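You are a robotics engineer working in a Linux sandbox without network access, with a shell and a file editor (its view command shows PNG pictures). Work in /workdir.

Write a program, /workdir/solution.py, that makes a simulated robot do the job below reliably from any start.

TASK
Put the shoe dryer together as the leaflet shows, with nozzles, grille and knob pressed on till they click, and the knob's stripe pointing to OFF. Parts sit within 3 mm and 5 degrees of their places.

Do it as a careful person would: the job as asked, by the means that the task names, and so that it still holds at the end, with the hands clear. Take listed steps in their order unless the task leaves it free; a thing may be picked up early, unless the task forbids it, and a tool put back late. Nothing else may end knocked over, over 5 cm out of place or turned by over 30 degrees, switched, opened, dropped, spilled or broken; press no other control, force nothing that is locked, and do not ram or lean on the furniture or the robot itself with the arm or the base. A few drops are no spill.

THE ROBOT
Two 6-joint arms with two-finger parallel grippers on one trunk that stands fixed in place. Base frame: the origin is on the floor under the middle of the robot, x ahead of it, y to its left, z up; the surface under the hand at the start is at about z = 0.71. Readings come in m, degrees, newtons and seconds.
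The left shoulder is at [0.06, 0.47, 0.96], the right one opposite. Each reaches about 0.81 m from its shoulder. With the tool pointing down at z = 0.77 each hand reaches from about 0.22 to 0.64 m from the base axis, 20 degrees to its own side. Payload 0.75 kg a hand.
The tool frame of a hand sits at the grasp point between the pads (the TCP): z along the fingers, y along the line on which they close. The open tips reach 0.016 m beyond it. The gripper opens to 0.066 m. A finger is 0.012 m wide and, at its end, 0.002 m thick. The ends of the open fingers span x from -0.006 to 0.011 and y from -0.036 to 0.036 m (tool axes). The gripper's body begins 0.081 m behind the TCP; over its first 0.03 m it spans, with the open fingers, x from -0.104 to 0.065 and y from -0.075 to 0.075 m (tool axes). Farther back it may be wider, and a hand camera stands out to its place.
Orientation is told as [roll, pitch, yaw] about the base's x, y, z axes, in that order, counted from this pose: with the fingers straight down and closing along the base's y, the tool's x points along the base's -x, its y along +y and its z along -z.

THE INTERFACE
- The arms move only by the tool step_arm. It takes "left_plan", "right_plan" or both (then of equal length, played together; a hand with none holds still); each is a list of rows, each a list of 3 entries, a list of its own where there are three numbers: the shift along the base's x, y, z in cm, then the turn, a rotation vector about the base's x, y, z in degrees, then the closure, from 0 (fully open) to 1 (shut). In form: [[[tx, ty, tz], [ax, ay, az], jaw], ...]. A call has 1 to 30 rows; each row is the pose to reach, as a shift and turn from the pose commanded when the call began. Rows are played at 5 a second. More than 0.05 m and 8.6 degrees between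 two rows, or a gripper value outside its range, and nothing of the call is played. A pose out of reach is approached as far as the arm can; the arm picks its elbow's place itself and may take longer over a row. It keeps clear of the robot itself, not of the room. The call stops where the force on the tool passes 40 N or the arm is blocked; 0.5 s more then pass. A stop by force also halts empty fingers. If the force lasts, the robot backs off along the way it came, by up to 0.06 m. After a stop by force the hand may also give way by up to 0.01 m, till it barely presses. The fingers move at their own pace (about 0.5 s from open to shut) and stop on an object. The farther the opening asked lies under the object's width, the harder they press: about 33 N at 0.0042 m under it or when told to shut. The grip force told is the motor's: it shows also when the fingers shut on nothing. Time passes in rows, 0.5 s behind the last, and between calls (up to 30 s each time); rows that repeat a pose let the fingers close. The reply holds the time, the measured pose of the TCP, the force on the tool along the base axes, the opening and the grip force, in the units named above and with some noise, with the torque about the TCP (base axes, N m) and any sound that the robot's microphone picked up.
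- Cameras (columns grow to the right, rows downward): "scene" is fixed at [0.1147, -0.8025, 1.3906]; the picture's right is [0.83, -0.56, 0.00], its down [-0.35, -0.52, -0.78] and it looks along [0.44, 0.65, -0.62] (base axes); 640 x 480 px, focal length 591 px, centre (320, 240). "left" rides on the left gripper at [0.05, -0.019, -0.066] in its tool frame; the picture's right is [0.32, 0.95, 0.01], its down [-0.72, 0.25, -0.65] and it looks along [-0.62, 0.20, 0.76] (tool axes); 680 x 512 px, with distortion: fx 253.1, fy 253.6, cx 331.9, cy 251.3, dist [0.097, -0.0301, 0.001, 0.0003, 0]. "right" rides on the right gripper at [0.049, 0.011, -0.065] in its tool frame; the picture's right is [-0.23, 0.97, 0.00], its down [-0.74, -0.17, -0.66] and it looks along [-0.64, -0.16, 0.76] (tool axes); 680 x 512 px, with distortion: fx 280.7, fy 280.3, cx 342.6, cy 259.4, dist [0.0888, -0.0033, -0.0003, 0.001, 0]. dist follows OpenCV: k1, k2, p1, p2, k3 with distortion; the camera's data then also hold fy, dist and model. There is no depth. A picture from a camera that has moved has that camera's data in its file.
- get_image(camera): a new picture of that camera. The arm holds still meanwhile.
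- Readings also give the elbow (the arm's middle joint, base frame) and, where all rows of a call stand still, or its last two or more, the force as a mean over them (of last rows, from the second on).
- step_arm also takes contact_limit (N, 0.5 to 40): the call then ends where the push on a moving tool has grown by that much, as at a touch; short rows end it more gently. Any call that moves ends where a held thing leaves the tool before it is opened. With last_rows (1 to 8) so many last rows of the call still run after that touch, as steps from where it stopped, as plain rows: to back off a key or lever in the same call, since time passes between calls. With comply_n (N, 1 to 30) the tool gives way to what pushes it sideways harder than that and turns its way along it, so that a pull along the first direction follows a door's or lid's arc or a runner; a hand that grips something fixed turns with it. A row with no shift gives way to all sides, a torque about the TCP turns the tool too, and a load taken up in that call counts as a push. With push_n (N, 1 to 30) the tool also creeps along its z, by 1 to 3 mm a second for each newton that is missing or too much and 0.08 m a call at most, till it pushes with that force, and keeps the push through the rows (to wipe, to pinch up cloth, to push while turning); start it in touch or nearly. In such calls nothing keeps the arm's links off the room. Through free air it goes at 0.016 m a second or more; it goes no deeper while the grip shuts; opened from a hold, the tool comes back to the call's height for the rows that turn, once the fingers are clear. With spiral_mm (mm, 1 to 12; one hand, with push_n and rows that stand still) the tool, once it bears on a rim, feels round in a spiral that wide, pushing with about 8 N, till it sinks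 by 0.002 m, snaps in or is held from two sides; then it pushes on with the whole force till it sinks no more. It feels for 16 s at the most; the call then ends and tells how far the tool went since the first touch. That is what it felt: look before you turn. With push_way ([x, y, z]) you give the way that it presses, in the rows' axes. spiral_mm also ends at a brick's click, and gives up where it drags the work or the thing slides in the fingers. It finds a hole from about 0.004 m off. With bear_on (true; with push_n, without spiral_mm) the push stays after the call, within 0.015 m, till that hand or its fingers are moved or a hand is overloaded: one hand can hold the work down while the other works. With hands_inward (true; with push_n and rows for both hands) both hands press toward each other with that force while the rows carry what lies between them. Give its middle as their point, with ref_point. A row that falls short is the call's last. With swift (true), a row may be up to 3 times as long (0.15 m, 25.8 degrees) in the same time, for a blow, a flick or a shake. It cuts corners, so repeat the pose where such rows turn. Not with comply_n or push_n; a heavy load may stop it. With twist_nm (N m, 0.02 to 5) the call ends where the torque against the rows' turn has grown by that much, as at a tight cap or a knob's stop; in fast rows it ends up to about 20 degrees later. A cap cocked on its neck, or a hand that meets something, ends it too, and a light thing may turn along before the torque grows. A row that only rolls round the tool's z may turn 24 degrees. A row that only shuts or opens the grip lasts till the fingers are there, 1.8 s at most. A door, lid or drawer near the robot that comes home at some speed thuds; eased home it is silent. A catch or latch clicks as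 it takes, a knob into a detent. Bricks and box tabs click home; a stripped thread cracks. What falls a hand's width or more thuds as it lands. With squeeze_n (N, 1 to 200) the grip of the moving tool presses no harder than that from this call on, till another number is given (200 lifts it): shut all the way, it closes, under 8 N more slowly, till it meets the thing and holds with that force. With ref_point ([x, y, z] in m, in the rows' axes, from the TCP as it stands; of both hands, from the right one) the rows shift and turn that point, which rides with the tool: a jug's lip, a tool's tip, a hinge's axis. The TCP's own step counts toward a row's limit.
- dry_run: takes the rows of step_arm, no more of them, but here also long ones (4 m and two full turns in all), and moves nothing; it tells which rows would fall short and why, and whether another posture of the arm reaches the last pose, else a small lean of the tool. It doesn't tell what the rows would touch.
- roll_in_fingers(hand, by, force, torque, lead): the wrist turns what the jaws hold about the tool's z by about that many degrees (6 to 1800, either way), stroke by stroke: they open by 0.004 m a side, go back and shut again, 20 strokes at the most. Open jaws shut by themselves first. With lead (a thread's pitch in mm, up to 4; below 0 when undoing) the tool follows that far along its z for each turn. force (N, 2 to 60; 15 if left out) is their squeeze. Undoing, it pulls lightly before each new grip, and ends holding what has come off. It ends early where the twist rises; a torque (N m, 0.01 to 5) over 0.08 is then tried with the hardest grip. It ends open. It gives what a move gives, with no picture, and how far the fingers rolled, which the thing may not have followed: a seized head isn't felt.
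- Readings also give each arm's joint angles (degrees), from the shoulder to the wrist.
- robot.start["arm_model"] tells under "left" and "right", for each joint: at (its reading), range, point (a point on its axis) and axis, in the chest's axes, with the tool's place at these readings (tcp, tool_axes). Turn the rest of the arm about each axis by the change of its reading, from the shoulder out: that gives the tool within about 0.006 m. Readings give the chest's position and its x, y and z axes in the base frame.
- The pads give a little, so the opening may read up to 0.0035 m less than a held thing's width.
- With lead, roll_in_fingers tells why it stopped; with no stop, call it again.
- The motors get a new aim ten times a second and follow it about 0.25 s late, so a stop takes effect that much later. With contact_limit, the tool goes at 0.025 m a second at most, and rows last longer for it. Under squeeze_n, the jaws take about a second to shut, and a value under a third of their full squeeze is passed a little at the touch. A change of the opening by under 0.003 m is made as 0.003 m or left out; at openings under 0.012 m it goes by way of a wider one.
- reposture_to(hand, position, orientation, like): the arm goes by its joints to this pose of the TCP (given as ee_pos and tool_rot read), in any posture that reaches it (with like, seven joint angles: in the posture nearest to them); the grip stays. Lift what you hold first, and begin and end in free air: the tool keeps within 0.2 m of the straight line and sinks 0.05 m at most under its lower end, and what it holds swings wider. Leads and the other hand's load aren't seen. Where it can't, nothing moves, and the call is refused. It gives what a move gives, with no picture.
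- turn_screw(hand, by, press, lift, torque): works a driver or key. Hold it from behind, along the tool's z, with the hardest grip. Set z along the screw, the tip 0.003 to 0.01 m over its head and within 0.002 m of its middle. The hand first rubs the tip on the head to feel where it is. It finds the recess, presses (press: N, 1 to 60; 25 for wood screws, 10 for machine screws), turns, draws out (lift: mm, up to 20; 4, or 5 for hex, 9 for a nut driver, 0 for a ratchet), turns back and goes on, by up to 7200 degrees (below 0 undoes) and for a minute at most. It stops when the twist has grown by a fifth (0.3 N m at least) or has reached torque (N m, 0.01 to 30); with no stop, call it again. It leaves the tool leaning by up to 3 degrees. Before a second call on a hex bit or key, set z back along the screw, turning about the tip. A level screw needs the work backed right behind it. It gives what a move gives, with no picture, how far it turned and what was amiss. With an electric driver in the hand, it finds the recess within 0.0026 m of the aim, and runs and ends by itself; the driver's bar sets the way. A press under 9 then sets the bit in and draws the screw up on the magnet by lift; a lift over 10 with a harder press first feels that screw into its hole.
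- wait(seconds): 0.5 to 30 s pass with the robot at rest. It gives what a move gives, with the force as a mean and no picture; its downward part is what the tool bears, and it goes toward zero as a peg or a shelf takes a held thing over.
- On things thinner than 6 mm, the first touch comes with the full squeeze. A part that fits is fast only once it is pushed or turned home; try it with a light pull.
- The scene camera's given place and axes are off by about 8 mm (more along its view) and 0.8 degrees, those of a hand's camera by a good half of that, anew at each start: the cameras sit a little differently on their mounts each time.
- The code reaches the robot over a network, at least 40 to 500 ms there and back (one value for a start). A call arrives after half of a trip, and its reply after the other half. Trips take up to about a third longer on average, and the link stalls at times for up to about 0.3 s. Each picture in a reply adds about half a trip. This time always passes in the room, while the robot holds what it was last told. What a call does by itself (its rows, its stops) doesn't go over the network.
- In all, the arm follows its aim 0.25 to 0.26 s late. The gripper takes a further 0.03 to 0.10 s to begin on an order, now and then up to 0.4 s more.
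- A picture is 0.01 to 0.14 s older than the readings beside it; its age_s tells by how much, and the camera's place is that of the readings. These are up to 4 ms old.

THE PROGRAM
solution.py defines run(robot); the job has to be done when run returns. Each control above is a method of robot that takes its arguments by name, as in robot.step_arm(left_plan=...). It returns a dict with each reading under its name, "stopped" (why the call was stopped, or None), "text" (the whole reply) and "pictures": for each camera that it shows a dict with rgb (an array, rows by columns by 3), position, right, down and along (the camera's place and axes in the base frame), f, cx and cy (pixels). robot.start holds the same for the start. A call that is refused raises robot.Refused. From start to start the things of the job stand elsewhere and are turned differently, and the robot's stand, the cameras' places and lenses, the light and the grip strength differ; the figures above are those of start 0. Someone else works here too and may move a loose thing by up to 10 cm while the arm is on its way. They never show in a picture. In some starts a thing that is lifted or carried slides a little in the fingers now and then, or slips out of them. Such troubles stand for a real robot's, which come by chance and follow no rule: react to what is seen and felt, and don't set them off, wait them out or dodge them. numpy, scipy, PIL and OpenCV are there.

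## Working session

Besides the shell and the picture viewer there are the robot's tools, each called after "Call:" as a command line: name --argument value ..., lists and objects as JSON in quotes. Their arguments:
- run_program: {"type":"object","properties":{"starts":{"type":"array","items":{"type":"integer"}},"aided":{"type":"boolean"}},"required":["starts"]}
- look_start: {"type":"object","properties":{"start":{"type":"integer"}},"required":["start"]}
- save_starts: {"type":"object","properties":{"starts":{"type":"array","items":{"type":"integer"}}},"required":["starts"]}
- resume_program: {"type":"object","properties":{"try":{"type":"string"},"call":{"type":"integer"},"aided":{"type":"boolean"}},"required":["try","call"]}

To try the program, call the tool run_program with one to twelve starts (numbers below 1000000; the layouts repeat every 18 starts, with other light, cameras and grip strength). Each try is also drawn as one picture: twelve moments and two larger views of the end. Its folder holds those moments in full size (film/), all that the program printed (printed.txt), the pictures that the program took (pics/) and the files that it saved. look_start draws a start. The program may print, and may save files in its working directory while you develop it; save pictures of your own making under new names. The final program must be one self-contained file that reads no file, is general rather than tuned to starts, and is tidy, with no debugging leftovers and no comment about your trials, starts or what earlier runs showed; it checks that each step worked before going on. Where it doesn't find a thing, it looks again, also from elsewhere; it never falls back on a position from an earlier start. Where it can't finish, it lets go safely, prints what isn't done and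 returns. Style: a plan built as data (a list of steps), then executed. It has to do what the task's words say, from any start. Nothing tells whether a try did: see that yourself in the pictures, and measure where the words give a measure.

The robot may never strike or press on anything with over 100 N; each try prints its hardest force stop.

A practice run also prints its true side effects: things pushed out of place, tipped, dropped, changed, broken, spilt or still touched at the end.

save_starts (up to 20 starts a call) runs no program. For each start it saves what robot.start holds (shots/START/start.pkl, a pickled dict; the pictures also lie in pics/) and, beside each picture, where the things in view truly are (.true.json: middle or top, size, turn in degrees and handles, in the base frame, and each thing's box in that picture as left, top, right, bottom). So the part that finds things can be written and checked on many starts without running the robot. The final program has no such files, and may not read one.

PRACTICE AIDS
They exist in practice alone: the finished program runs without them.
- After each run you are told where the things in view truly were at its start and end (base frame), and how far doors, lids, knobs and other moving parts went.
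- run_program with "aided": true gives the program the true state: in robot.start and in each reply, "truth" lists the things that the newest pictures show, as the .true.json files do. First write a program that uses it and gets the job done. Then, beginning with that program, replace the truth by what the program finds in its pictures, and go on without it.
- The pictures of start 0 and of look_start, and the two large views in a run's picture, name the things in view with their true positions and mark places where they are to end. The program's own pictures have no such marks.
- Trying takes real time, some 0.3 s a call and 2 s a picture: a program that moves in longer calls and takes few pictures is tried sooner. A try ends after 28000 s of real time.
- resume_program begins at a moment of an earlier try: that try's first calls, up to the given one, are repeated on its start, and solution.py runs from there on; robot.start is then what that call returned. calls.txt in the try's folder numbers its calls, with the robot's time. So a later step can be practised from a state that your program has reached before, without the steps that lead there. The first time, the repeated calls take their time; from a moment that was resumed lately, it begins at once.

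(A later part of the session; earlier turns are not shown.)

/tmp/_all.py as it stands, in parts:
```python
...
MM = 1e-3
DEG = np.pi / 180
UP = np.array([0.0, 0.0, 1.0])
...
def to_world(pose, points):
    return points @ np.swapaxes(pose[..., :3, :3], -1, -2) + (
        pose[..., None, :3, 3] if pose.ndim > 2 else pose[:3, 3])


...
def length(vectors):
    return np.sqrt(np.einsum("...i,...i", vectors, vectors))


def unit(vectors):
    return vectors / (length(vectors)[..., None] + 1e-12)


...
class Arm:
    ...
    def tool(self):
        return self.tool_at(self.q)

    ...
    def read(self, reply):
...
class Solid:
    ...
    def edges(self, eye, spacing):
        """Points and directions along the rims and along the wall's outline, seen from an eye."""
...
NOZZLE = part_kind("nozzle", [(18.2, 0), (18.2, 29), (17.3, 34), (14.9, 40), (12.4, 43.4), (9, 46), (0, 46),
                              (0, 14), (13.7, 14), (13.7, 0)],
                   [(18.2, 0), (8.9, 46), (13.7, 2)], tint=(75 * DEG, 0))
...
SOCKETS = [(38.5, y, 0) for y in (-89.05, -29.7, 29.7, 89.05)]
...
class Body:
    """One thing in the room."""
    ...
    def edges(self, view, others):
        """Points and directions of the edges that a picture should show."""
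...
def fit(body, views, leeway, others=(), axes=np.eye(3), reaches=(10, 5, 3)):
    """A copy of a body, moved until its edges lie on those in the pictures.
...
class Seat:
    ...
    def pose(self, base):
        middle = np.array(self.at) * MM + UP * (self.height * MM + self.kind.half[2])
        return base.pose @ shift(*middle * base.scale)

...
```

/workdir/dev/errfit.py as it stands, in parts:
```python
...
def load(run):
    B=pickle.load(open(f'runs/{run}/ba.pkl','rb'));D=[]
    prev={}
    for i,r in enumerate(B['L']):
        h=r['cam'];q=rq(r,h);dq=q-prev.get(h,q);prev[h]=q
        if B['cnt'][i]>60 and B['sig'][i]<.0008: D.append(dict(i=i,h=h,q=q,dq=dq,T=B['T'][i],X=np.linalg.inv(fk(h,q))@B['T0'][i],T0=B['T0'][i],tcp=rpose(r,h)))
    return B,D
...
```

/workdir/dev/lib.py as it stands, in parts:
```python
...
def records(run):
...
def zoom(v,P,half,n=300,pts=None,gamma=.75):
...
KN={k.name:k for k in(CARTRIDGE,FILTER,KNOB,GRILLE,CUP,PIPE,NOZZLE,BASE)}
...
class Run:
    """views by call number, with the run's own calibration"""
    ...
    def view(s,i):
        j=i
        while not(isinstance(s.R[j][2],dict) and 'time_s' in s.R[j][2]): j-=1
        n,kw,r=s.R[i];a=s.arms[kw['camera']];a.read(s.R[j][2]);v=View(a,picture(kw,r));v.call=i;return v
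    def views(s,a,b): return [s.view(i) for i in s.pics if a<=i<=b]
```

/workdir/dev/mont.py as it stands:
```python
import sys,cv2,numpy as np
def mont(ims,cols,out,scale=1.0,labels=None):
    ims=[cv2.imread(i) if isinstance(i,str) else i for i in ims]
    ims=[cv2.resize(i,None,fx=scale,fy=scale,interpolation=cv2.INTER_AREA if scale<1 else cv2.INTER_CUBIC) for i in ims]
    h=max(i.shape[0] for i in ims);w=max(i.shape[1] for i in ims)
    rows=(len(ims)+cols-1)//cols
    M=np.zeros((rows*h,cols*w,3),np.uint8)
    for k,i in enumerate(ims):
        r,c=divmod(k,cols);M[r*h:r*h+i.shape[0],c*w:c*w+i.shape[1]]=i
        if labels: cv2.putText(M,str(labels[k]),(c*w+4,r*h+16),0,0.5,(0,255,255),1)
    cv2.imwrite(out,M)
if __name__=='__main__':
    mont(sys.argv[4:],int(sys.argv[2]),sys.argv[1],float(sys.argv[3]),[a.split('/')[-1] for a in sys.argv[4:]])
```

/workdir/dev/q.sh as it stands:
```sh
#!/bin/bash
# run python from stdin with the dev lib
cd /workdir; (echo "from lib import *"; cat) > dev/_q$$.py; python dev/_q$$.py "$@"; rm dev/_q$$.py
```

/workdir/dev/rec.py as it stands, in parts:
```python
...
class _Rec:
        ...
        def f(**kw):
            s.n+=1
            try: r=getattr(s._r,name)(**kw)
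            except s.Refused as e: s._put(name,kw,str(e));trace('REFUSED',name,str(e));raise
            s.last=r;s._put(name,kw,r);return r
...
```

View /workdir/view/a.png

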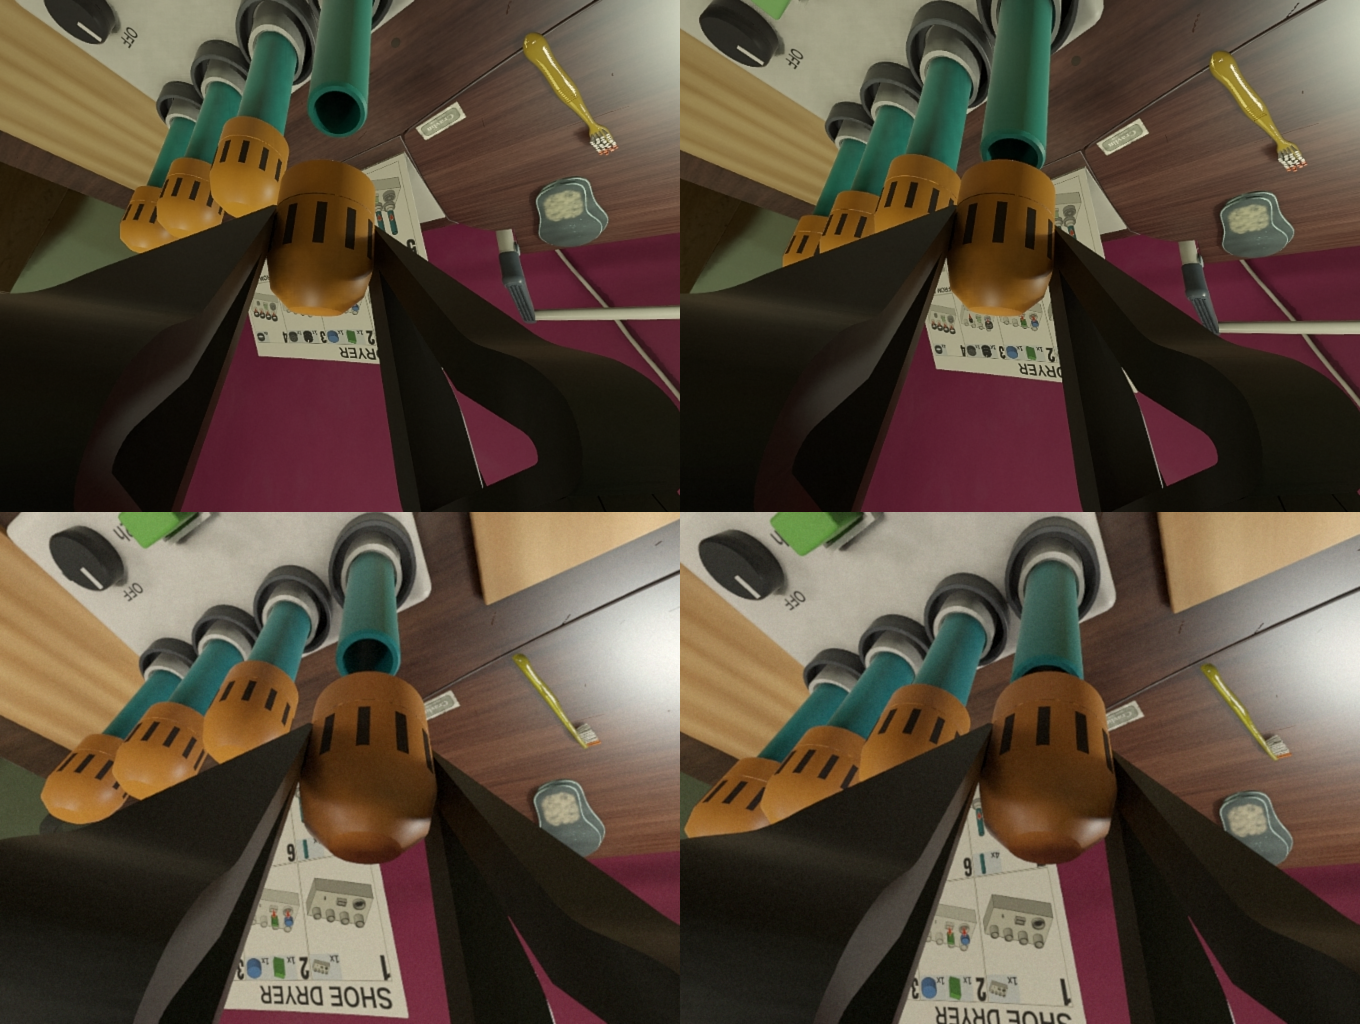

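```bash
cd /workdir && awk '$1>=329&&$1<=365' runs/012_start25/log.txt | cut -c1-140; echo;  awk '$1>=408&&$1<=520' runs/012_start30/log.txt | grep -v "found [nfcgdk]" | cut -c1-170 | head -24; dev/q.sh <<'E'
ims=[]
for s,calls in ((25,(448,481,514,539,588)),(30,(570,602,640,669,720))):
    r=Run(f'012_start{s}')
    L=[int(l.split()[0]) for l in open(f'runs/012_start{s}/log.txt') if ' dryer ' in l]
    for c in calls:
        c=min(L,key=lambda x:abs(x-c));v=r.view(c)
        P=to_world(r.base.pose,(np.array(SOCKETS)+[0,0,108])*MM*r.base.scale);P=P[length((P-v.tool[:3,3])[:,:2]).argmin()]
        ims.append(zoom(v,P,.024,300))
mont(ims,5,'view/a.png')
E
```

```text
331 dryer 0.70 0.72 1272
331 RESULT pipe [0.64 0.36 0.27] 0.71 0.71 [0.58 0.41 0.47]
331 ==== pipe left lean 25.00 cost 0.29 seat
333 seen [-0.27  0.16  0.11] 0.31 0.55 0.32 100
335 seen [-0.45  0.07  0.14] 0.13 0.55 0.38 131
336 settle [-0.90  0.89  0.28] [-0.08 -0.12  0.06  0.19  0.34 -0.28]
337 seen [ 0.20 -0.17  0.02] 0.04 0.42 0.25 165
337 SETBACK the pipe is not where it was expected
349 found pipe ([0.516, 0.135, 0.725], 90, 0.37)
349 ==== pipe left lean 90.00 cost 3.25 seat
351 seen [ 0.03 -0.19 -0.16] 0.31 0.59 0.59 125
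353 seen [0.00 0.26 0.08] 0.37 0.58 0.58 144
354 settle [-0.89  0.96 -0.56] [-0.08  0.02  0.04  0.16  0.25 -0.30]
355 settle [ 0.39  0.42 -0.19] [-0.04  0.04 -0.04 -0.06 -0.00 -0.14]
356 seen [-0.19 -0.25  0.05] 0.25 0.53 0.53 160
357 closed 24.80 26.04
359 inhand [-36.00  -0.27  10.02] 0.60 0.61 [ 0.23 -0.07 -0.18] 0.04 24.80 
363 dryer 0.52 0.69 89
365 inhand [-36.27  -0.56   9.94] 0.50 0.51 [ 0.57 -0.13 -0.49] 0.06 24.80 

409 dryer 0.14 0.65 1118
409 RESULT pipe [ 0.70 -0.01  0.18] 0.69 0.70 [0.81 0.02 0.23]
409 ==== pipe left lean 5.00 cost 0.02 seat
412 seen [-0.11 -0.10  0.03] 0.15 0.43 0.37 94
414 seen [-0.09 -0.02  0.04] 0.09 0.40 0.37 114
415 settle [-0.89 -0.04 -1.40] [ 0.02  0.15 -0.00  0.06  0.11  0.10]
416 seen [0.04 0.07 0.00] 0.02 0.31 0.27 149
416 SETBACK the pipe is not where it was expected
428 found pipe
436 dryer 0.19 0.66 2131
487 dryer 0.13 0.66 2099
```

View /workdir/view/a.png

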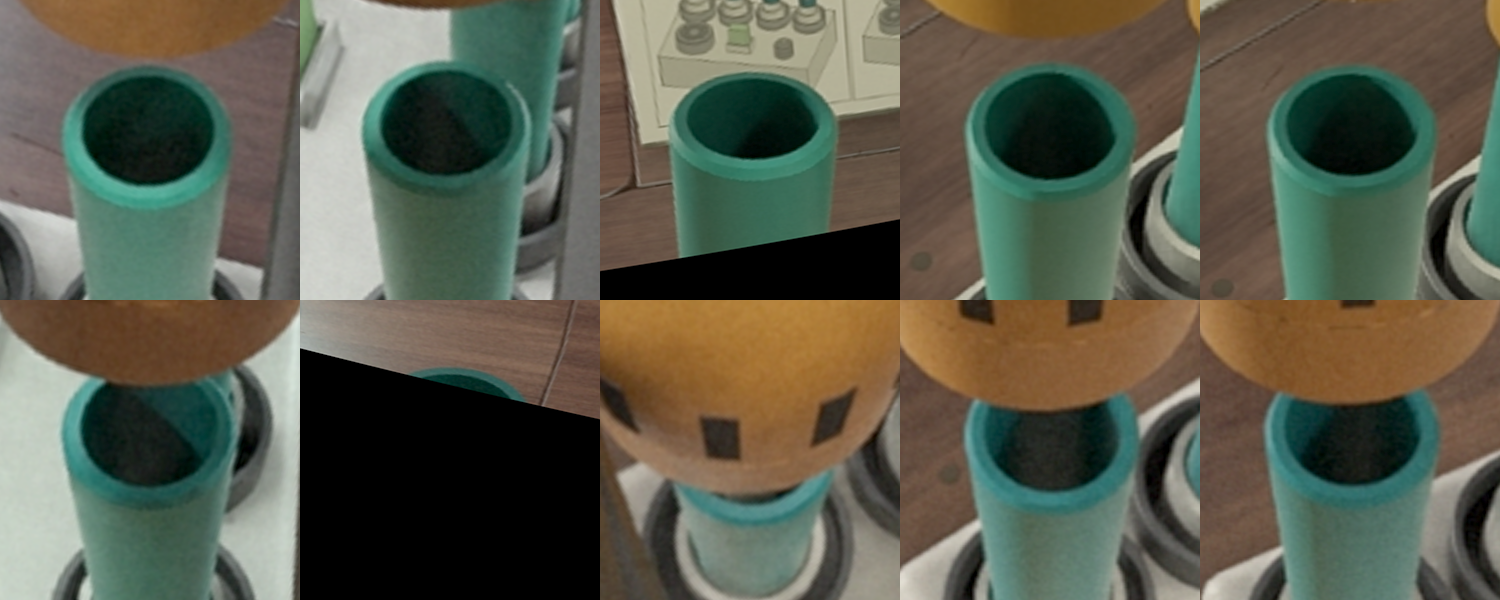

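```bash
cd /workdir && dev/q.sh <<'E'
for s,a,b in ((25,335,342),(30,414,420)):
    R=records(f'012_start{s}')
    T=[r['truth'] for n,kw,r in R if isinstance(r,dict) and r.get('truth')][-1]
    print(s,[(t['centre'],t['tilt']) for t in T if t['name']=='air pipe'])
    for i in range(a,b):
        n,kw,r=R[i];print(i,n,r.get('left_ee_pos'),r.get('left_gripper_width'),r.get('heard'),len(kw.get('left_plan',[])),[(t['centre'],t['tilt']) for t in r.get('truth') or [] if t['name']=='air pipe' and t['centre'][1]>.1])
for s in (19,21,23,24,26,27,29,31,33,34):
    R=records(f'012_start{s}')
    print(s,{t['tilt'] for n,kw,r in R[-60:] if isinstance(r,dict) for t in r.get('truth') or [] if t['name']=='air pipe'})
E
grep "found pipe" runs/012_start30/log.txt
```

```text
25 [([0.51, -0.029, 0.815], 0), ([0.507, 0.029, 0.815], 180), ([0.516, -0.145, 0.815], 0), ([0.513, -0.087, 0.815], 0)]
335 get_image None None None 0 [([0.548, 0.18, 0.768], 0)]
336 step_arm [0.5457, 0.1856, 0.814] 0.0419 None 8 [([0.548, 0.18, 0.768], 0)]
337 get_image None None None 0 [([0.548, 0.18, 0.768], 0)]
338 step_arm [0.5458, 0.186, 0.8139] 0.051 None 3 [([0.548, 0.18, 0.768], 0)]
339 step_arm [0.5449, 0.1857, 0.864] 0.051 None 9 [([0.548, 0.18, 0.768], 0)]
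340 step_arm [0.5457, 0.2176, 0.9071] 0.0659 None 16 [([0.548, 0.18, 0.768], 0)]
341 get_image None None None 0 [([0.548, 0.18, 0.768], 0)]
30 [([0.516, 0.082, 0.824], 0), ([0.513, 0.141, 0.824], 180), ([0.521, -0.038, 0.824], 0), ([0.518, 0.022, 0.824], 0)]
414 get_image None None None 0 [([0.538, 0.278, 0.777], 0)]
415 step_arm [0.5387, 0.2756, 0.8245] 0.0428 None 9 [([0.538, 0.278, 0.777], 0)]
416 get_image None None None 0 [([0.538, 0.278, 0.777], 0)]
417 step_arm [0.5387, 0.2755, 0.8246] 0.0517 None 3 [([0.538, 0.278, 0.777], 0)]
418 step_arm [0.5388, 0.2752, 0.8734] 0.0517 None 9 [([0.538, 0.278, 0.777], 0)]
419 step_arm [0.5328, 0.244, 0.9136] 0.0658 None 15 [([0.538, 0.278, 0.777], 0)]
19 {0, 1, 2}
21 {0, 1}
23 {0, 1}
24 {0, 1}
26 {0, 1}
27 {0, 1}
29 {0, 1, 2}
31 {0, 1}
33 {0, 1}
34 {0, 1}
72 found pipe ([0.593, -0.243, 0.781], 0, 0.72) ([0.54, -0.148, 0.781], 0, 0.72) ([0.534, 0.28, 0.781], 0, 0.68) ([0.544, 0.376, 0.78], 0, 0.54)
428 found pipe
526 found pipe ([0.434, 0.285, 0.736], 90, 0.7)
```

```bash
cd /workdir
grep -h SLID runs/012_*/log.txt | cut -c1-140; grep -c SLID runs/012_*/log.txt | tr '\n' ' '; dev/q.sh <<'E'
ims=[]
for s in (21,24):
    r=Run(f'012_start{s}')
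    T=[x['truth'] for n,kw,x in r.R if isinstance(x,dict) and x.get('truth')]
    print([t for tt in T for t in tt if t['name']=='scent cartridge'][-1])
    for v in r.views(74,135):
        t=[t for t in r.R[v.call][2]['truth'] if t['name']=='scent cartridge']
        if t: ims.append(zoom(v,t[0]['centre'],.04,200))
mont(ims[::2][:16],8,'view/a.png')
E
```

```text
201 inhand [ 3.63 -0.41 19.37] 0.38 0.55 [-0.42  0.27  3.05] 0.95 50.20 SLID
547 inhand [ 1.80 -0.04  9.22] 0.49 0.65 [-0.38  0.00  0.83] 3.97 34.80 SLID
84 inhand [-5.25  0.04  8.72] 0.33 0.48 [-1.69  0.02  0.48] 5.97 14.70 SLID
113 inhand [ 6.21  0.01 17.81] 0.44 0.62 [ 0.24 -0.03 -1.07] 2.96 39.70 SLID
374 inhand [12.56 -0.12 46.47] 0.21 0.29 [-1.52 -0.14  0.03] 1.02 26.20 SLID
616 inhand [ 5.31  0.07 13.23] 0.30 0.45 [-1.46  0.05  3.13] 2.73 35.50 SLID
325 inhand [24.83  0.10 39.73] 0.45 0.54 [-1.22  0.36  0.50] 0.46 26.60 SLID
471 inhand [6.81 0.05 6.59] 0.18 0.49 [ 0.86 -0.10 -2.39] 30.82 36.40 SLID
86 inhand [ 2.63 -0.01 23.41] 0.40 0.62 [-0.40 -0.16  3.51] 0.73 14.30 SLID
613 inhand [6.14 0.08 8.12] 0.09 0.45 [6.49 0.11 0.42] 7.98 35.00 SLID
runs/012_start19/log.txt:0 runs/012_start21/log.txt:0 runs/012_start23/log.txt:2 runs/012_start24/log.txt:1 runs/012_start25/log.txt:0 runs/012_start26/log.txt:3 runs/012_start27/log.txt:0 runs/012_start29/log.txt:0 runs/012_start30/log.txt:0 runs/012_start31/log.txt:2 runs/012_start33/log.txt:2 runs/012_start34/log.txt:0 {'name': 'scent cartridge', 'centre': [0.439, -0.035, 0.779], 'size': [0.029, 0.016, 0.039], 'yaw': 90.0, 'tilt': 180, 'foot_top_z': [0.76, 0.799]}
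{'name': 'scent cartridge', 'centre': [0.42, -0.173, 0.784], 'size': [0.03, 0.016, 0.04], 'yaw': 84.0, 'tilt': 180, 'foot_top_z': [0.764, 0.804]}
```

View /workdir/view/a.png

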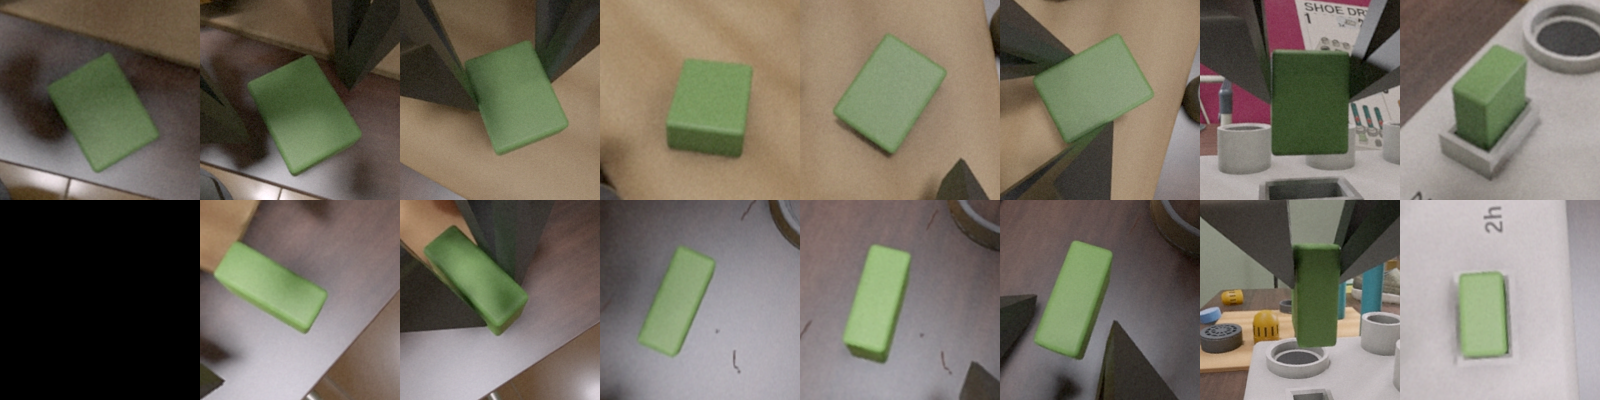

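```bash
cd /workdir && for k in cartridge filter; do for s in 19 21 23 24 25 26 27 29 30 31 33 34; do echo -n "$s $k: "; awk -v K=$k '/====/{k=$3} k==K&&/push/{gsub(/[][,]/," ");printf "%s:%s/%s ",$3,$6,$9}' runs/012_start$s/log.txt; echo; done; done; for s in 25 30 19; do echo -n "$s pipe: "; awk -v K=pipe '/====/{k=$3;if(k==K)printf "| "} k==K&&/push/{gsub(/[][,]/," ");printf "%s:%s/%s ",$3,$6,$9}' runs/012_start$s/log.txt; echo; done
```

```text
19 cartridge: 2:8.48/4.2 4:6.98/6.7 9:4.78/12.3 14:-0.32/16.2 18:-0.62/20.0 3:-0.62/8.8 22:-0.92/26.1 0:-0.72/-0.8 
21 cartridge: 3:-1.52/3.4 0:-1.39/-1.2 2:11.30/7.3 6:8.78/10.3 4:8.45/8.8 9:6.07/13.1 14:0.63/13.7 18:0.13/21.7 3:0.30/8.7 22:-0.20/24.7 0:0.21/2.6 
23 cartridge: 2:7.93/6.1 4:6.31/7.5 9:2.85/10.8 14:-0.43/19.2 18:-0.73/20.8 3:-0.46/6.4 22:-0.95/25.8 0:-0.27/-4.4 
24 cartridge: 3:-0.03/7.2 0:-0.23/1.1 2:9.61/9.6 4:9.20/11.0 9:6.26/11.6 14:0.82/13.6 18:0.81/24.5 3:0.62/6.8 22:0.84/25.6 0:0.41/-2.0 
25 cartridge: 2:7.56/10.9 4:6.75/12.6 9:5.06/13.7 14:3.04/18.7 18:-0.63/20.1 3:-0.53/7.6 22:-0.74/24.4 0:-0.52/-4.3 
26 cartridge: 2:7.66/4.4 4:7.17/8.9 9:3.05/10.4 14:-1.16/14.4 18:-1.16/20.4 3:-1.18/8.4 22:-1.37/30.5 0:-1.28/-0.4 
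27 cartridge: 2:9.43/6.1 4:8.33/8.1 9:5.19/11.5 14:0.01/16.0 18:-0.08/20.2 3:-0.11/7.0 22:-0.76/23.5 0:-0.61/-0.1 
29 cartridge: 2:9.01/6.8 4:7.82/11.7 9:4.99/13.0 14:-0.52/15.1 18:-0.53/20.3 3:-0.72/11.0 22:-0.52/26.1 0:-0.72/-3.6 
30 cartridge: 2:9.41/7.1 4:8.21/9.0 9:7.00/14.7 14:5.41/17.9 18:1.76/19.2 3:1.65/11.6 22:-0.14/24.0 0:0.05/-1.2 
31 cartridge: 2:8.89/5.0 4:7.18/8.8 9:4.26/12.0 14:-0.02/17.0 18:-0.12/20.3 3:-0.13/6.7 22:-0.25/25.3 0:-0.23/-0.2 
33 cartridge: 2:7.43/5.0 4:5.93/9.2 9:3.03/13.6 14:-1.16/16.8 18:-1.37/24.7 3:-1.06/8.6 22:-1.45/26.8 0:-0.95/-5.7 
34 cartridge: 2:10.20/6.6 6:8.20/9.9 4:8.20/11.4 9:7.11/14.6 14:5.01/19.6 18:3.41/21.1 3:3.31/12.5 22:-0.09/22.8 0:0.11/-8.6 
19 filter: 2:1.07/2.3 4:0.77/7.5 0:1.06/-1.4 
21 filter: 4:1.15/5.5 0:1.05/-0.3 
23 filter: 2:1.18/2.1 4:0.41/7.5 0:1.02/-0.9 
24 filter: 2:2.58/3.0 4:0.34/6.8 0:0.72/0.6 
25 filter: 4:1.06/6.0 0:2.38/0.0 
26 filter: 4:0.27/9.5 0:1.00/0.2 
27 filter: 2:2.12/2.5 4:-0.28/9.0 0:-0.38/0.2 
29 filter: 2:1.60/3.4 4:0.38/6.2 0:0.60/0.1 
30 filter: 2:2.23/1.8 4:0.33/8.6 0:1.35/-1.0 
31 filter: 2:0.55/2.3 4:-0.15/6.8 0:0.85/-0.1 
33 filter: 2:0.79/3.1 4:0.10/7.1 0:0.12/0.5 
34 filter: 2:0.75/3.6 4:0.57/7.9 0:0.60/2.0 
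25 pipe: | 4:-0.16/11.2 0:-0.16/0.8 | | 2:17.26/4.6 4:-0.54/7.9 0:-0.34/-0.8 | 4:0.37/13.2 0:0.99/-0.2 | 4:0.80/9.1 0:0.80/4.6 
30 pipe: | 2:18.03/2.8 4:0.05/13.5 0:0.32/-0.9 | 2:17.51/2.4 4:-0.11/10.0 0:0.01/2.0 | 2:19.73/3.3 4:0.02/11.8 0:0.55/-0.2 | | 2:20.27/2.8 4:0.85/6.2 0:1.34/-0.5 
19 pipe: | 4:-0.08/9.4 0:0.02/2.8 | 2:16.61/0.8 4:-0.26/9.1 0:0.11/-3.1 | 4:0.68/8.5 0:0.78/-0.7 | | 2:19.90/4.0 4:-0.08/13.3 0:-0.19/3.4 
```

```bash
cd /workdir && cat > dev/t_inhand.py <<'E'
from lib import *
NM={'cartridge':'scent cartridge','filter':'air filter','grille':'filter grille','drip cup':'drip cup','pipe':'air pipe','nozzle':'air nozzle'}
for run in sys.argv[1:]:
    run=os.path.basename(run);r=Run(run);rows=[]
    slid={int(l.split()[0]) for l in open(f'runs/{run}/log.txt') if 'SLID' in l}
    closed=[int(l.split()[0]) for l in open(f'runs/{run}/log.txt') if ' closed ' in l]
    for c,tag,a in r.K:
        if tag!='inhand' or a[0] not in NM: continue
        arm=r.arms[r.R[c][1]['camera']];j=c
        while 'time_s' not in r.R[j][2]: j-=1
        arm.read(r.R[j][2]);P=arm.tool@a[1]
        T=[t for t in r.R[c][2]['truth'] if t['name']==NM[a[0]]]
        if not T: continue
        t=min(T,key=lambda t:length(t['centre']-P[:3,3]));rows.append((c,a[0],P,np.array(t['centre']),t['tilt']))
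    A=np.array([np.r_[x[2][:3,3],1] for x in rows]);B=np.array([x[3] for x in rows]);w=np.ones(len(A))
    for _ in range(5):
        M=np.linalg.lstsq(A*w[:,None],B*w[:,None],rcond=None)[0];E=(A@M-B)*1e3;w=1/np.maximum(1,length(E))
    print(run,'rms',np.sqrt((E**2).mean(0)))
    for x,e in zip(rows,E):
        tl=np.arccos(abs(x[2][2,2]))/DEG;tt=min(x[4],180-x[4])
        if length(e)>1.8 or abs(tl-tt)>2.2 or x[0] in slid: print('   ',x[0],x[1],'+%d'%(x[0]-max(c for c in closed if c<x[0])),e,'tilt %.0f true %d'%(tl,tt),'SLID'*(x[0] in slid))
E
python dev/t_inhand.py runs/012_*
```

```text
012_start19 rms [ 1.06  1.06  1.04]
    590 nozzle +2 [-1.87 -4.37  3.36] tilt 1 true 1 
    594 nozzle +6 [-3.52 -2.58  2.25] tilt 0 true 1 
    601 nozzle +13 [-2.36 -2.06  1.87] tilt 0 true 1 
    608 nozzle +20 [-2.87 -1.84  2.37] tilt 0 true 2 
    618 nozzle +30 [-2.28 -1.61  2.46] tilt 0 true 3 
    625 nozzle +37 [-1.77 -1.86  2.22] tilt 1 true 3 
012_start21 rms [ 0.46  0.29  0.39]
012_start23 rms [ 0.45  0.44  0.65]
    201 drip cup +4 [-0.18  0.13 -0.10] tilt 0 true 1 SLID
    436 pipe +6 [-1.50 -0.74  3.18] tilt 0 true 1 
    547 nozzle +7 [-0.42 -0.31  0.37] tilt 4 true 3 SLID
012_start24 rms [ 0.37  0.64  0.76]
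    84 cartridge +4 [ 0.42  2.11 -1.59] tilt 84 true 90 SLID
    223 drip cup +2 [-0.09  0.53 -2.17] tilt 0 true 1 
    384 pipe +2 [-0.63  1.23 -1.62] tilt 1 true 1 
012_start25 rms [ 0.44  0.45  0.44]
012_start26 rms [ 0.70  0.42  1.20]
    113 filter +2 [ 0.51  0.01  0.15] tilt 1 true 0 SLID
    374 pipe +2 [ 0.04  0.29 -0.31] tilt 1 true 1 SLID
    594 nozzle +7 [-2.18  0.42  4.35] tilt 0 true 4 
    600 nozzle +13 [-1.72  0.30  4.00] tilt 1 true 4 
    610 nozzle +23 [-2.27  0.73  4.13] tilt 0 true 4 
    616 nozzle +29 [ 0.01  0.13  0.45] tilt 3 true 4 SLID
012_start27 rms [ 0.29  0.36  0.54]
012_start29 rms [ 0.46  0.39  0.41]
012_start30 rms [ 0.41  0.39  0.44]
    1395 nozzle +12 [-0.51 -0.26  0.29] tilt 0 true 5 
012_start31 rms [ 0.42  0.41  0.42]
    325 pipe +2 [ 0.21  0.72  0.05] tilt 1 true 1 SLID
    471 nozzle +2 [-0.62  0.37  0.11] tilt 85 true 90 SLID
    475 nozzle +6 [-0.16  0.41  0.25] tilt 0 true 6 
    481 nozzle +12 [ 0.40 -0.36  0.02] tilt 0 true 5 
    487 nozzle +18 [ 0.13 -0.07  0.02] tilt 0 true 3 
012_start33 rms [ 0.79  0.40  0.75]
    86 cartridge +6 [ 0.51  0.79 -0.75] tilt 1 true 1 SLID
    167 grille +2 [-0.81 -0.35  1.69] tilt 0 true 0 
    510 nozzle +7 [ 1.76  0.59  0.39] tilt 0 true 0 
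    540 nozzle +6 [ 1.97  0.25  0.33] tilt 0 true 0 
    583 nozzle +7 [ 1.42 -0.69  1.00] tilt 0 true 0 
    613 nozzle +7 [-0.96 -0.48 -0.85] tilt 8 true 2 SLID
    621 nozzle +15 [-1.58  0.22 -0.90] tilt 0 true 6 
    628 nozzle +22 [-1.17 -0.13 -0.90] tilt 0 true 5 
    635 nozzle +29 [-0.89  0.22 -0.31] tilt 0 true 4 
    643 nozzle +37 [-1.00  0.44 -0.12] tilt 0 true 3 
    650 nozzle +44 [-0.64  0.22 -0.67] tilt 0 true 3 
    656 nozzle +50 [-0.24  0.31 -0.18] tilt 0 true 3 
    663 nozzle +57 [-0.37 -0.01 -0.22] tilt 0 true 3 
    668 nozzle +62 [-0.89  0.00  2.53] tilt 90 true 88 
    691 nozzle +7 [ 1.86 -0.03  0.67] tilt 0 true 0 
012_start34 rms [ 0.43  0.45  0.54]
    553 nozzle +20 [ 0.04  0.31 -0.64] tilt 0 true 3 
    559 nozzle +26 [-0.05  0.46 -0.30] tilt 0 true 3 
```

```bash
cd /workdir && cat >> dev/lib.py <<'E'
def inhand(r,c):
    a=[k[2] for k in r.K if k[0]==c and k[1]=='inhand'][0];v=r.view(c);return v,Body(KN[a[0]],v.tool@a[1],a[2])
E
dev/q.sh <<'E'
ims=[]
for s,cs in ((19,(590,594)),(23,(432,436)),(26,(589,594)),(31,(471,475)),(33,(608,613))):
    r=Run(f'012_start{s}')
    for c in cs:
        v,b=inhand(r,c);ims.append(zoom(v,b.centre,.036 if b.kind is NOZZLE else .06,320,b.edges(v,[])[0]))
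mont(ims[::2]+ims[1::2],5,'view/a.png')
E
for a in "19 584 601" "23 430 436" "26 586 600" "31 466 487" "33 604 628"; do set -- $a; awk -v a=$2 -v b=$3 '$1>=a&&$1<=b' runs/012_start$1/log.txt | grep "inhand\|closed\|seen\|dip" | cut -c1-120;echo; done
```

```text
585 seen [-0.17 -1.16 -1.15] 2.73 0.37 0.37 106
587 seen [-0.96 -1.88 -0.53] 0.32 0.52 0.52 129
588 closed 34.00 35.93
590 inhand [2.84 0.42 7.01] 0.46 0.57 [-3.54 -0.46  4.89] 0.80 34.00 
594 inhand [2.52 0.63 7.44] 0.58 0.61 [-3.13 -0.47  4.26] 0.34 34.00 
597 dip 0 [1.35 0.23 2.96]
601 inhand [2.49 0.44 7.66] 0.56 0.56 [-2.71 -0.43  3.78] 0.81 34.00 

430 closed 25.50 26.82
432 inhand [ 6.81  0.01 47.62] 0.45 0.37 [ 0.54  0.20 -2.37] 0.72 25.50 
436 inhand [ 8.10  0.20 48.17] 0.29 0.39 [-0.55 -0.03  2.60] 0.86 25.50 

586 seen [-0.09 -0.20  0.00] 0.15 0.47 0.47 121
587 closed 35.50 37.42
589 inhand [ 5.88 -0.25  8.93] 0.48 0.50 [ 0.35  0.01 -0.55] 0.22 35.50 
594 inhand [ 6.51 -0.08  9.59] 0.28 0.43 [-1.21 -0.28  3.38] 3.14 35.50 
596 dip 0 [ 0.18 -0.38  0.01]
600 inhand [ 6.55 -0.05  9.76] 0.29 0.43 [-1.26 -0.22  3.05] 2.82 35.50 

468 seen [0.12 0.25 0.00] 0.57 0.29 0.29 132
469 closed 36.40 37.80
471 inhand [6.81 0.05 6.59] 0.18 0.49 [ 0.86 -0.10 -2.39] 30.82 36.40 SLID
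475 inhand [6.72 0.09 6.57] 0.38 0.42 [-0.09 -0.23 -0.13] 3.17 36.40 
477 dip 0 [ 1.11 -0.71  2.31]
481 inhand [6.84 0.12 6.68] 0.42 0.45 [ 0.05 -0.17 -0.08] 1.79 36.00 
483 dip 0.40 [ 2.00 -0.42  2.12]
487 inhand [ 6.55 -0.01  6.40] 0.48 0.51 [-0.09 -0.09  0.16] 0.87 36.00 

605 seen [0.16 0.03 0.02] 0.12 0.56 0.56 113
606 closed 35.30 37.03
608 inhand [-0.32 -0.09  7.57] 0.61 0.41 [ 2.07  0.06 -2.15] 4.57 35.30 
613 inhand [6.14 0.08 8.12] 0.09 0.45 [6.49 0.11 0.42] 7.98 35.00 SLID
617 dip 0 [ 0.85  1.23 -0.20]
621 inhand [5.99 0.13 8.09] 0.43 0.44 [-0.03  0.04  0.04] 0.08 35.00 
624 dip 0.40 [ 0.69  0.50 -0.06]
628 inhand [5.84 0.09 7.95] 0.43 0.44 [-0.00 -0.01 -0.01] 0.26 35.00 
```

View /workdir/view/a.png

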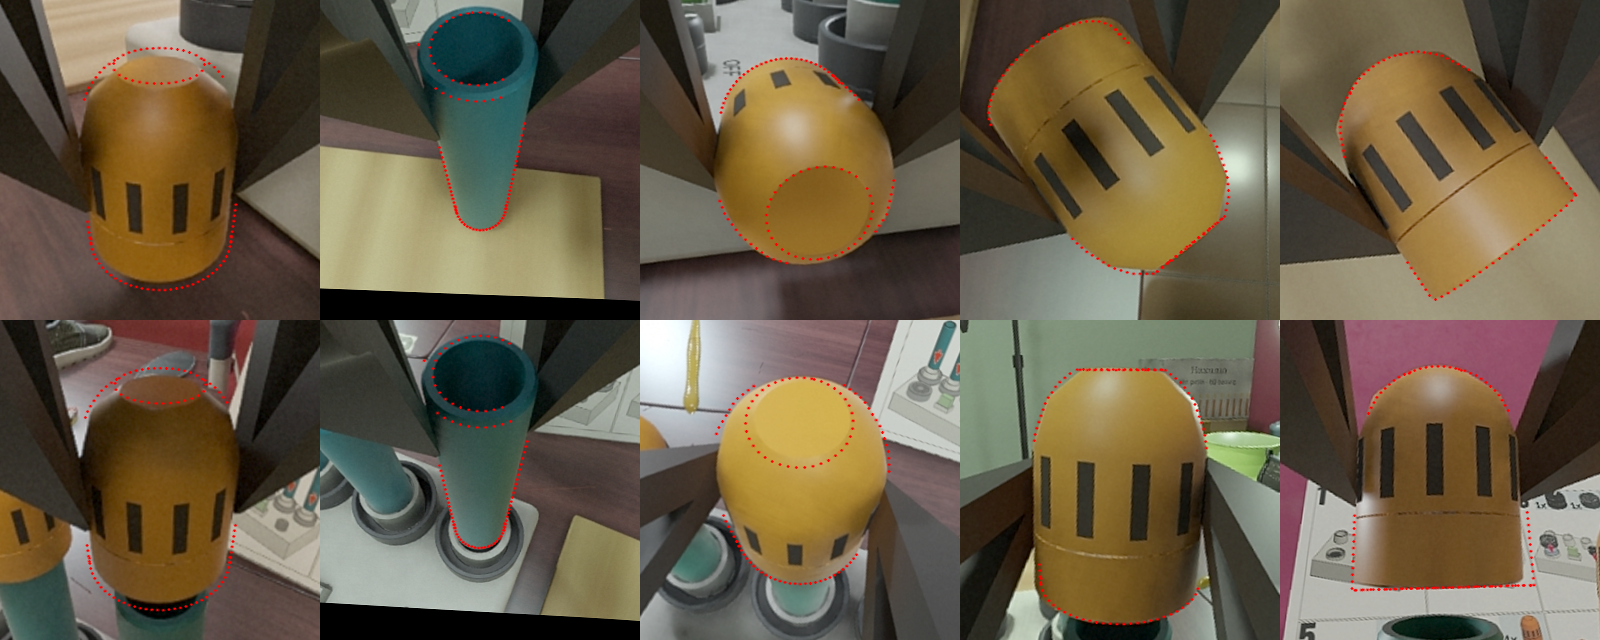

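```bash
cd /workdir && cat > dev/mk_inhand.py <<'E'
from lib import *
NM={'cartridge':'scent cartridge','filter':'air filter','grille':'filter grille','drip cup':'drip cup','pipe':'air pipe','nozzle':'air nozzle'}
out=[]
for run in sys.argv[1:]:
    run=os.path.basename(run);r=Run(run);rows=[];prev=None
    closed=[int(l.split()[0]) for l in open(f'runs/{run}/log.txt') if ' closed ' in l]
    seen={}
    for c,tag,a in r.K:
        if tag!='inhand' or c>720: continue
        g=max(x for x in closed if x<c);k=seen[g]=seen.get(g,-1)+1
        v=r.view(c);P=v.tool@a[1]
        T=[t for t in r.R[c][2]['truth'] if t['name']==NM.get(a[0])]
        t=min(T,key=lambda t:length(t['centre']-P[:3,3])) if T else dict(centre=[np.nan]*3,tilt=0)
        rows.append(dict(run=run,c=c,k=k,kind=a[0],P=P,init=v.tool@prev if k else P,true=np.array(t['centre']),tilt=t['tilt'],scale=a[2],bs=r.base.scale,view=v));prev=a[1]
    ok=[x for x in rows if np.isfinite(x['true'][0])]
    A=np.array([np.r_[x['true'],1] for x in ok]);B=np.array([x['P'][:3,3] for x in ok]);w=np.ones(len(A))
    for _ in range(8):
        M=np.linalg.lstsq(A*w[:,None],B*w[:,None],rcond=None)[0];E=(A@M-B)*1e3;w=1/np.maximum(.8,length(E))**2
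    for x in rows:
        x['true']=np.r_[x['true'],1]@M if np.isfinite(x['true'][0]) else x['init'][:3,3]
        x['view'].arm.robot=None
    out+=[x for x in rows if x['k']<=2]
pickle.dump(out,open('runs/inhand.pkl','wb'))
for k in KN:
    s=[x['scale']/x['bs'] for x in out if x['kind']==k and x['k']==1]
    if s: print(k,len(s),np.percentile(s,[10,50,90])*100)
E
python dev/mk_inhand.py runs/012_*; ls -la runs/inhand.pkl; df -h /workdir | tail -1
```

```text
cartridge 14 [ 100.00  100.00  100.00]
filter 12 [ 100.00  100.00  100.00]
knob 12 [ 100.00  100.00  100.00]
grille 12 [ 100.00  100.00  100.00]
drip cup 56 [ 100.00  100.00  100.00]
pipe 51 [ 100.00  100.00  100.00]
nozzle 54 [ 100.00  100.00  100.00]
-rw-r--r-- 1 agent agent 628698072 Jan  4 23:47 runs/inhand.pkl
/dev/vda        252G  5.2G   77G   7% /
```

```bash
cd /workdir && cat > dev/t_inhand2.py <<'E'
from lib import *
D=pickle.load(open('runs/inhand.pkl','rb'));res=[]
for x in D:
    if x['k']==0 and length(x['true']-x['P'][:3,3])<.0025: continue
    v=x['view'];b=Body(KN[x['kind']],x['init'],x['bs']);T=v.tool[:3,:3]
    ax=unit(np.cross(T[:,1],UP));G=np.c_[ax,T[:,1],np.cross(ax,T[:,1])]
    F=[fit(b,[v],[.3,.2,.3,.3,.5,.3,1],(),T,(5,3)),fit(b,[v],[1,.3,5,1.5,3,1.5,.5],(),G,(14,8,5,3)),fit(b,[v],[4,.5,4,4,8,4,.5],(),T,(18,10,5,3))]
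    E=np.array([(f.centre-x['true'])*1e3 for f in [b]+F]);tl=[abs(np.arccos(min(1,abs(f.pose[2,2])))/DEG-min(x['tilt'],180-x['tilt'])) for f in [b]+F]
    res.append((x['kind'],x['run'][9:],x['c'],np.array([f.match for f in F]),length(E[:,:2]),E[:,2],np.array(tl),F[0].scale/x['bs']))
for k in KN:
    r=[x for x in res if x[0]==k and np.hypot(x[4][0],x[5][0])<2.3 and x[6][0]<2.6]
    if r:
        p=lambda i,q:np.percentile(np.abs([x[i] for x in r]),q,axis=0)
        print(k,len(r),'h90',p(4,90),'v90',p(5,90),'t90',p(6,90),'scale%.1f'%(100*np.median([x[7] for x in r])),'vmean',np.mean([x[5] for x in r],0)[2:],'ratio',*np.percentile([x[3][1:]/x[3][0] for x in r],[90,100],axis=0))
for x in res:
    if not(np.hypot(x[4][0],x[5][0])<2.3 and x[6][0]<2.6): print(*x[:7])
E
python dev/t_inhand2.py
```

```text
cartridge 13 h90 [ 1.01  1.02  1.16  1.18] v90 [ 0.80  0.90  1.18  2.59] t90 [ 0.91  0.91  2.31  2.87] scale99.9 vmean [-0.57 -0.81] ratio [ 1.22  1.23] [ 1.55  1.71]
filter 12 h90 [ 0.79  0.66  0.79  1.05] v90 [ 0.46  0.42  0.64  0.79] t90 [ 1.89  1.86  1.65  1.59] scale100.0 vmean [ 0.01 -0.50] ratio [ 1.12  1.09] [ 1.14  1.14]
knob 15 h90 [ 0.00  0.34  1.10  1.53] v90 [ 0.00  0.19  2.33  2.46] t90 [ 0.36  0.39  3.63  9.96] scale99.2 vmean [-0.68 -0.15] ratio [ 1.21  1.21] [ 1.30  1.40]
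grille 14 h90 [ 0.68  0.71  1.23  8.86] v90 [ 0.69  0.68  5.66  8.72] t90 [  0.95   0.80   7.32  23.73] scale99.6 vmean [-2.44 -4.15] ratio [ 0.92  0.50] [ 1.03  0.71]
drip cup 66 h90 [ 1.05  1.03  0.98  4.65] v90 [  1.12   1.11   3.04  12.24] t90 [  0.93   0.91   4.24  19.29] scale100.0 vmean [-0.45 -1.52] ratio [ 1.04  1.04] [ 1.15  1.16]
pipe 50 h90 [ 1.01  1.13  0.97  1.96] v90 [ 0.82  0.76  1.31  1.52] t90 [ 0.91  0.86  0.89  3.03] scale100.0 vmean [ 0.38  0.23] ratio [ 1.08  1.08] [ 1.13  1.11]
nozzle 53 h90 [ 1.43  1.26  1.12  1.32] v90 [ 1.01  0.95  0.80  1.20] t90 [ 0.89  0.86  0.80  0.98] scale99.6 vmean [-0.13 -0.21] ratio [ 1.10  1.10] [ 1.49  1.52]
nozzle 19 590 [ 0.46  0.49  0.57] [ 4.71  4.24  1.10  0.43] [ 3.32  3.23  0.84 -0.14] [ 0.20  0.69  0.54  0.65]
nozzle 19 594 [ 0.48  0.53  0.60] [ 4.96  4.51  1.32  0.12] [ 2.68  2.44  0.06 -0.88] [ 0.72  0.76  0.46  0.14]
nozzle 19 601 [ 0.49  0.50  0.62] [ 3.40  3.14  0.61  0.85] [ 2.18  1.99 -0.00 -0.87] [ 0.92  0.75  0.22  0.31]
drip cup 23 201 [ 0.33  0.55  0.55] [ 0.26  0.71  0.17  0.31] [ 4.31  3.55 -0.19  0.04] [ 0.91  0.41  0.57  0.64]
pipe 23 436 [ 0.18  0.40  0.41] [ 0.31  0.76  0.73  0.88] [ 3.84  3.54  0.47  0.73] [ 0.80  0.45  0.53  0.52]
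nozzle 23 547 [ 0.41  0.66  0.67] [ 0.51  0.93  0.40  0.37] [ 2.75  1.61  0.43  0.42] [ 2.79  2.89  1.16  1.60]
drip cup 24 330 [ 0.43  0.48  0.54] [ 0.23  0.09  0.39  0.83] [-0.03 -0.05 -0.67 -1.64] [ 2.77  1.25  0.63  1.21]
grille 25 175 [ 0.55  0.63  0.31] [ 0.83  0.69  0.49  2.97] [ -0.26  -0.25  -0.46 -10.60] [  3.65   1.48   0.31  39.28]
nozzle 26 594 [ 0.27  0.43  0.44] [ 3.02  2.34  0.79  0.80] [ 4.27  4.32  1.91  1.37] [ 3.83  3.45  1.11  0.83]
nozzle 26 600 [ 0.28  0.42  0.44] [ 1.80  1.65  0.54  0.61] [ 4.10  4.06  1.52  1.13] [ 3.51  3.39  0.67  0.44]
grille 27 192 [ 0.51  0.27  0.25] [ 0.87  0.69  0.86  1.38] [ -1.32  -1.38  -7.67 -11.54] [ 2.83  1.42  2.51  3.62]
drip cup 27 244 [ 0.47  0.53  0.53] [ 1.09  0.40  0.61  0.47] [ 2.37  1.14  0.47  0.57] [ 0.10  0.65  1.20  1.25]
nozzle 31 475 [ 0.38  0.44  0.46] [ 0.53  0.47  0.47  0.44] [ 0.38  0.30  0.38  0.41] [ 5.82  5.76  3.61  3.30]
nozzle 31 481 [ 0.42  0.47  0.47] [ 0.49  0.47  0.44  0.42] [-0.10  0.03  0.10  0.10] [ 4.65  4.70  3.26  3.07]
cartridge 33 86 [ 0.41  0.62  0.64] [ 1.10  0.86  0.62  0.99] [ 3.00  2.90 -0.60 -0.92] [ 0.82  0.74  0.52  0.06]
nozzle 33 613 [ 0.09  0.59  0.44] [ 1.40  1.43  2.38  0.66] [ 5.17  5.17  0.17 -0.95] [ 1.75  1.83  0.09  5.96]
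nozzle 33 621 [ 0.43  0.43  0.42] [ 1.53  1.55  1.52  1.55] [-1.15 -1.02 -1.00 -0.99] [ 5.80  5.81  5.88  4.26]
```

```bash
cd /workdir && cat > dev/pecks.sh <<'E'
for d in "$@"; do echo -n "${d#*start}: "; awk '/====/{if(n)printf "%s%d ",substr(k,1,1),n;k=$3;n=0} / dip /{n++} END{printf "%s%d",substr(k,1,1),n}' $d/log.txt | sed 's/[a-z]1 /. /g;s/[a-z]1$/./' | cut -c1-90; echo; done
E
bash dev/pecks.sh runs/012_* | grep .; awk '$1>=531&&$1<=568' runs/012_start34/log.txt | grep -v settle | cut -c1-110; awk '$1>=615&&$1<=634' runs/012_start33/log.txt | cut -c1-110
```

```text
19: . . . . d3 . . d2 . . . . . n3 . n5
21: . . . g3 d2 . . . . . . . . . . .
23: . . . . d3 . . . . . . . . . . .
24: . . k2 . . . d2 . . . . . . . n2 .
25: . . . g2 . . . . . . . . . . . . . . . . . . . . . . . . . .
26: . . k2 g2 d4 . . . . . . . . . n4 .
27: . . . g2 . . . . . . . . n2 . . .
29: . . k3 . . . . . . . . . . . . .
30: . . . . d2 d2 . . . . . . . . . . . n3 . . . . . . n2 . . . . n3
31: . . . . . . d2 . . . . . . n3 . .
33: . . . . . . d2 . . . . . . . . n7 .
34: . . . . d4 d2 d2 . . . . . n4 . . .
532 seen [-0.13  0.15 -0.01] 0.67 0.43 0.43 159
533 closed 34.70 36.24
535 inhand [ 0.23 -0.01  8.85] 0.41 0.41 [ 2.27  0.10 -1.23] 7.08 34.70 
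538 dryer 2.87 0.75 73
540 inhand [0.11 0.10 8.93] 0.38 0.41 [-0.43 -0.11  0.73] 0.66 34.70 
542 dip 0 [ 1.79  0.36 -0.19]
543 push 2 [ 1.94  0.38 12.76] [-4.8, 0.4, 6.8] 
544 push 6 [ 1.93  0.88 12.56] [-3.8, -0.8, 10.2] 
546 inhand [0.04 0.14 9.00] 0.36 0.38 [-0.50 -0.07  0.83] 0.53 34.70 
549 dip 0.40 [1.83 1.07 0.00]
550 push 2 [ 1.95  1.10 12.86] [-5.7, 0.1, 6.3] 
551 push 6 [ 2.35  1.34 12.78] [-7.5, 0.7, 11.9] 
553 inhand [0.05 0.11 9.00] 0.40 0.40 [-0.21 -0.10  0.34] 0.36 34.70 
555 dip 0.55 [ 2.96 -0.47  0.03]
556 push 2 [ 2.96 -0.47 12.97] [-2.9, -0.1, 5.2] 
557 push 6 [ 2.95 -0.37 12.87] [2.0, 0.1, 10.3] 
559 inhand [0.07 0.02 8.95] 0.38 0.39 [-0.12 -0.07  0.19] 0.31 34.70 
561 dip 0.50 [ 3.84  0.55 -3.37]
562 push 2 [ 2.31 -0.94  8.86] [-1.2, 0.1, 4.4] 
563 push 4 [3.76 0.63 7.87] [1.9, 0.9, 6.1] 
564 push 9 [2.01 0.57 4.58] [-4.7, -0.2, 11.6] 
565 push 14 [2.11 1.15 2.89] [0.5, 0.5, 16.4] 
566 push 18 [ 1.16  1.78 -0.45] [-6.6, 1.7, 19.8] snap
567 push 0 [ 1.02  1.80 -0.34] [1.3, 1.3, 0.0] snap
615 settle [ 0.35 -1.30 -0.55] [-0.10  0.02 -0.01  0.20 -0.05 -0.56]
616 settle [ 0.09 -0.75 -0.44] [-0.05  0.01  0.05 -0.01 -0.01 -0.36]
617 dip 0 [ 0.85  1.23 -0.20]
618 push 2 [ 0.60  0.96 13.05] [-1.7, -2.1, 9.1] 
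619 push 6 [ 0.69  1.42 12.94] [-1.8, -0.6, 11.8] 
621 inhand [5.99 0.13 8.09] 0.43 0.44 [-0.03  0.04  0.04] 0.08 35.00 
622 settle [ 0.65  0.49 -1.33] [-0.10  0.16 -0.07 -0.24 -0.30  0.24]
623 settle [ 0.56 -0.06 -0.92] [-0.11  0.09 -0.04 -0.12 -0.23  0.10]
624 dip 0.40 [ 0.69  0.50 -0.06]
625 push 2 [ 0.93  0.67 13.17] [-3.1, -2.4, 6.8] 
626 push 6 [ 1.08  1.06 13.18] [-0.3, 0.5, 10.0] 
628 inhand [5.84 0.09 7.95] 0.43 0.44 [-0.00 -0.01 -0.01] 0.26 35.00 
629 settle [-0.26  0.96 -1.55] [-0.01  0.10  0.09 -0.35 -0.28  0.37]
630 settle [0.43 0.15 0.41] [-0.00  0.03 -0.18  0.20  0.01 -0.18]
631 dip 0.55 [-0.25  0.63  0.02]
632 push 2 [ 0.00  0.76 13.25] [-1.3, -1.5, 6.7] 
633 push 6 [ 0.09  0.99 12.55] [-3.8, -2.5, 12.9] 
```

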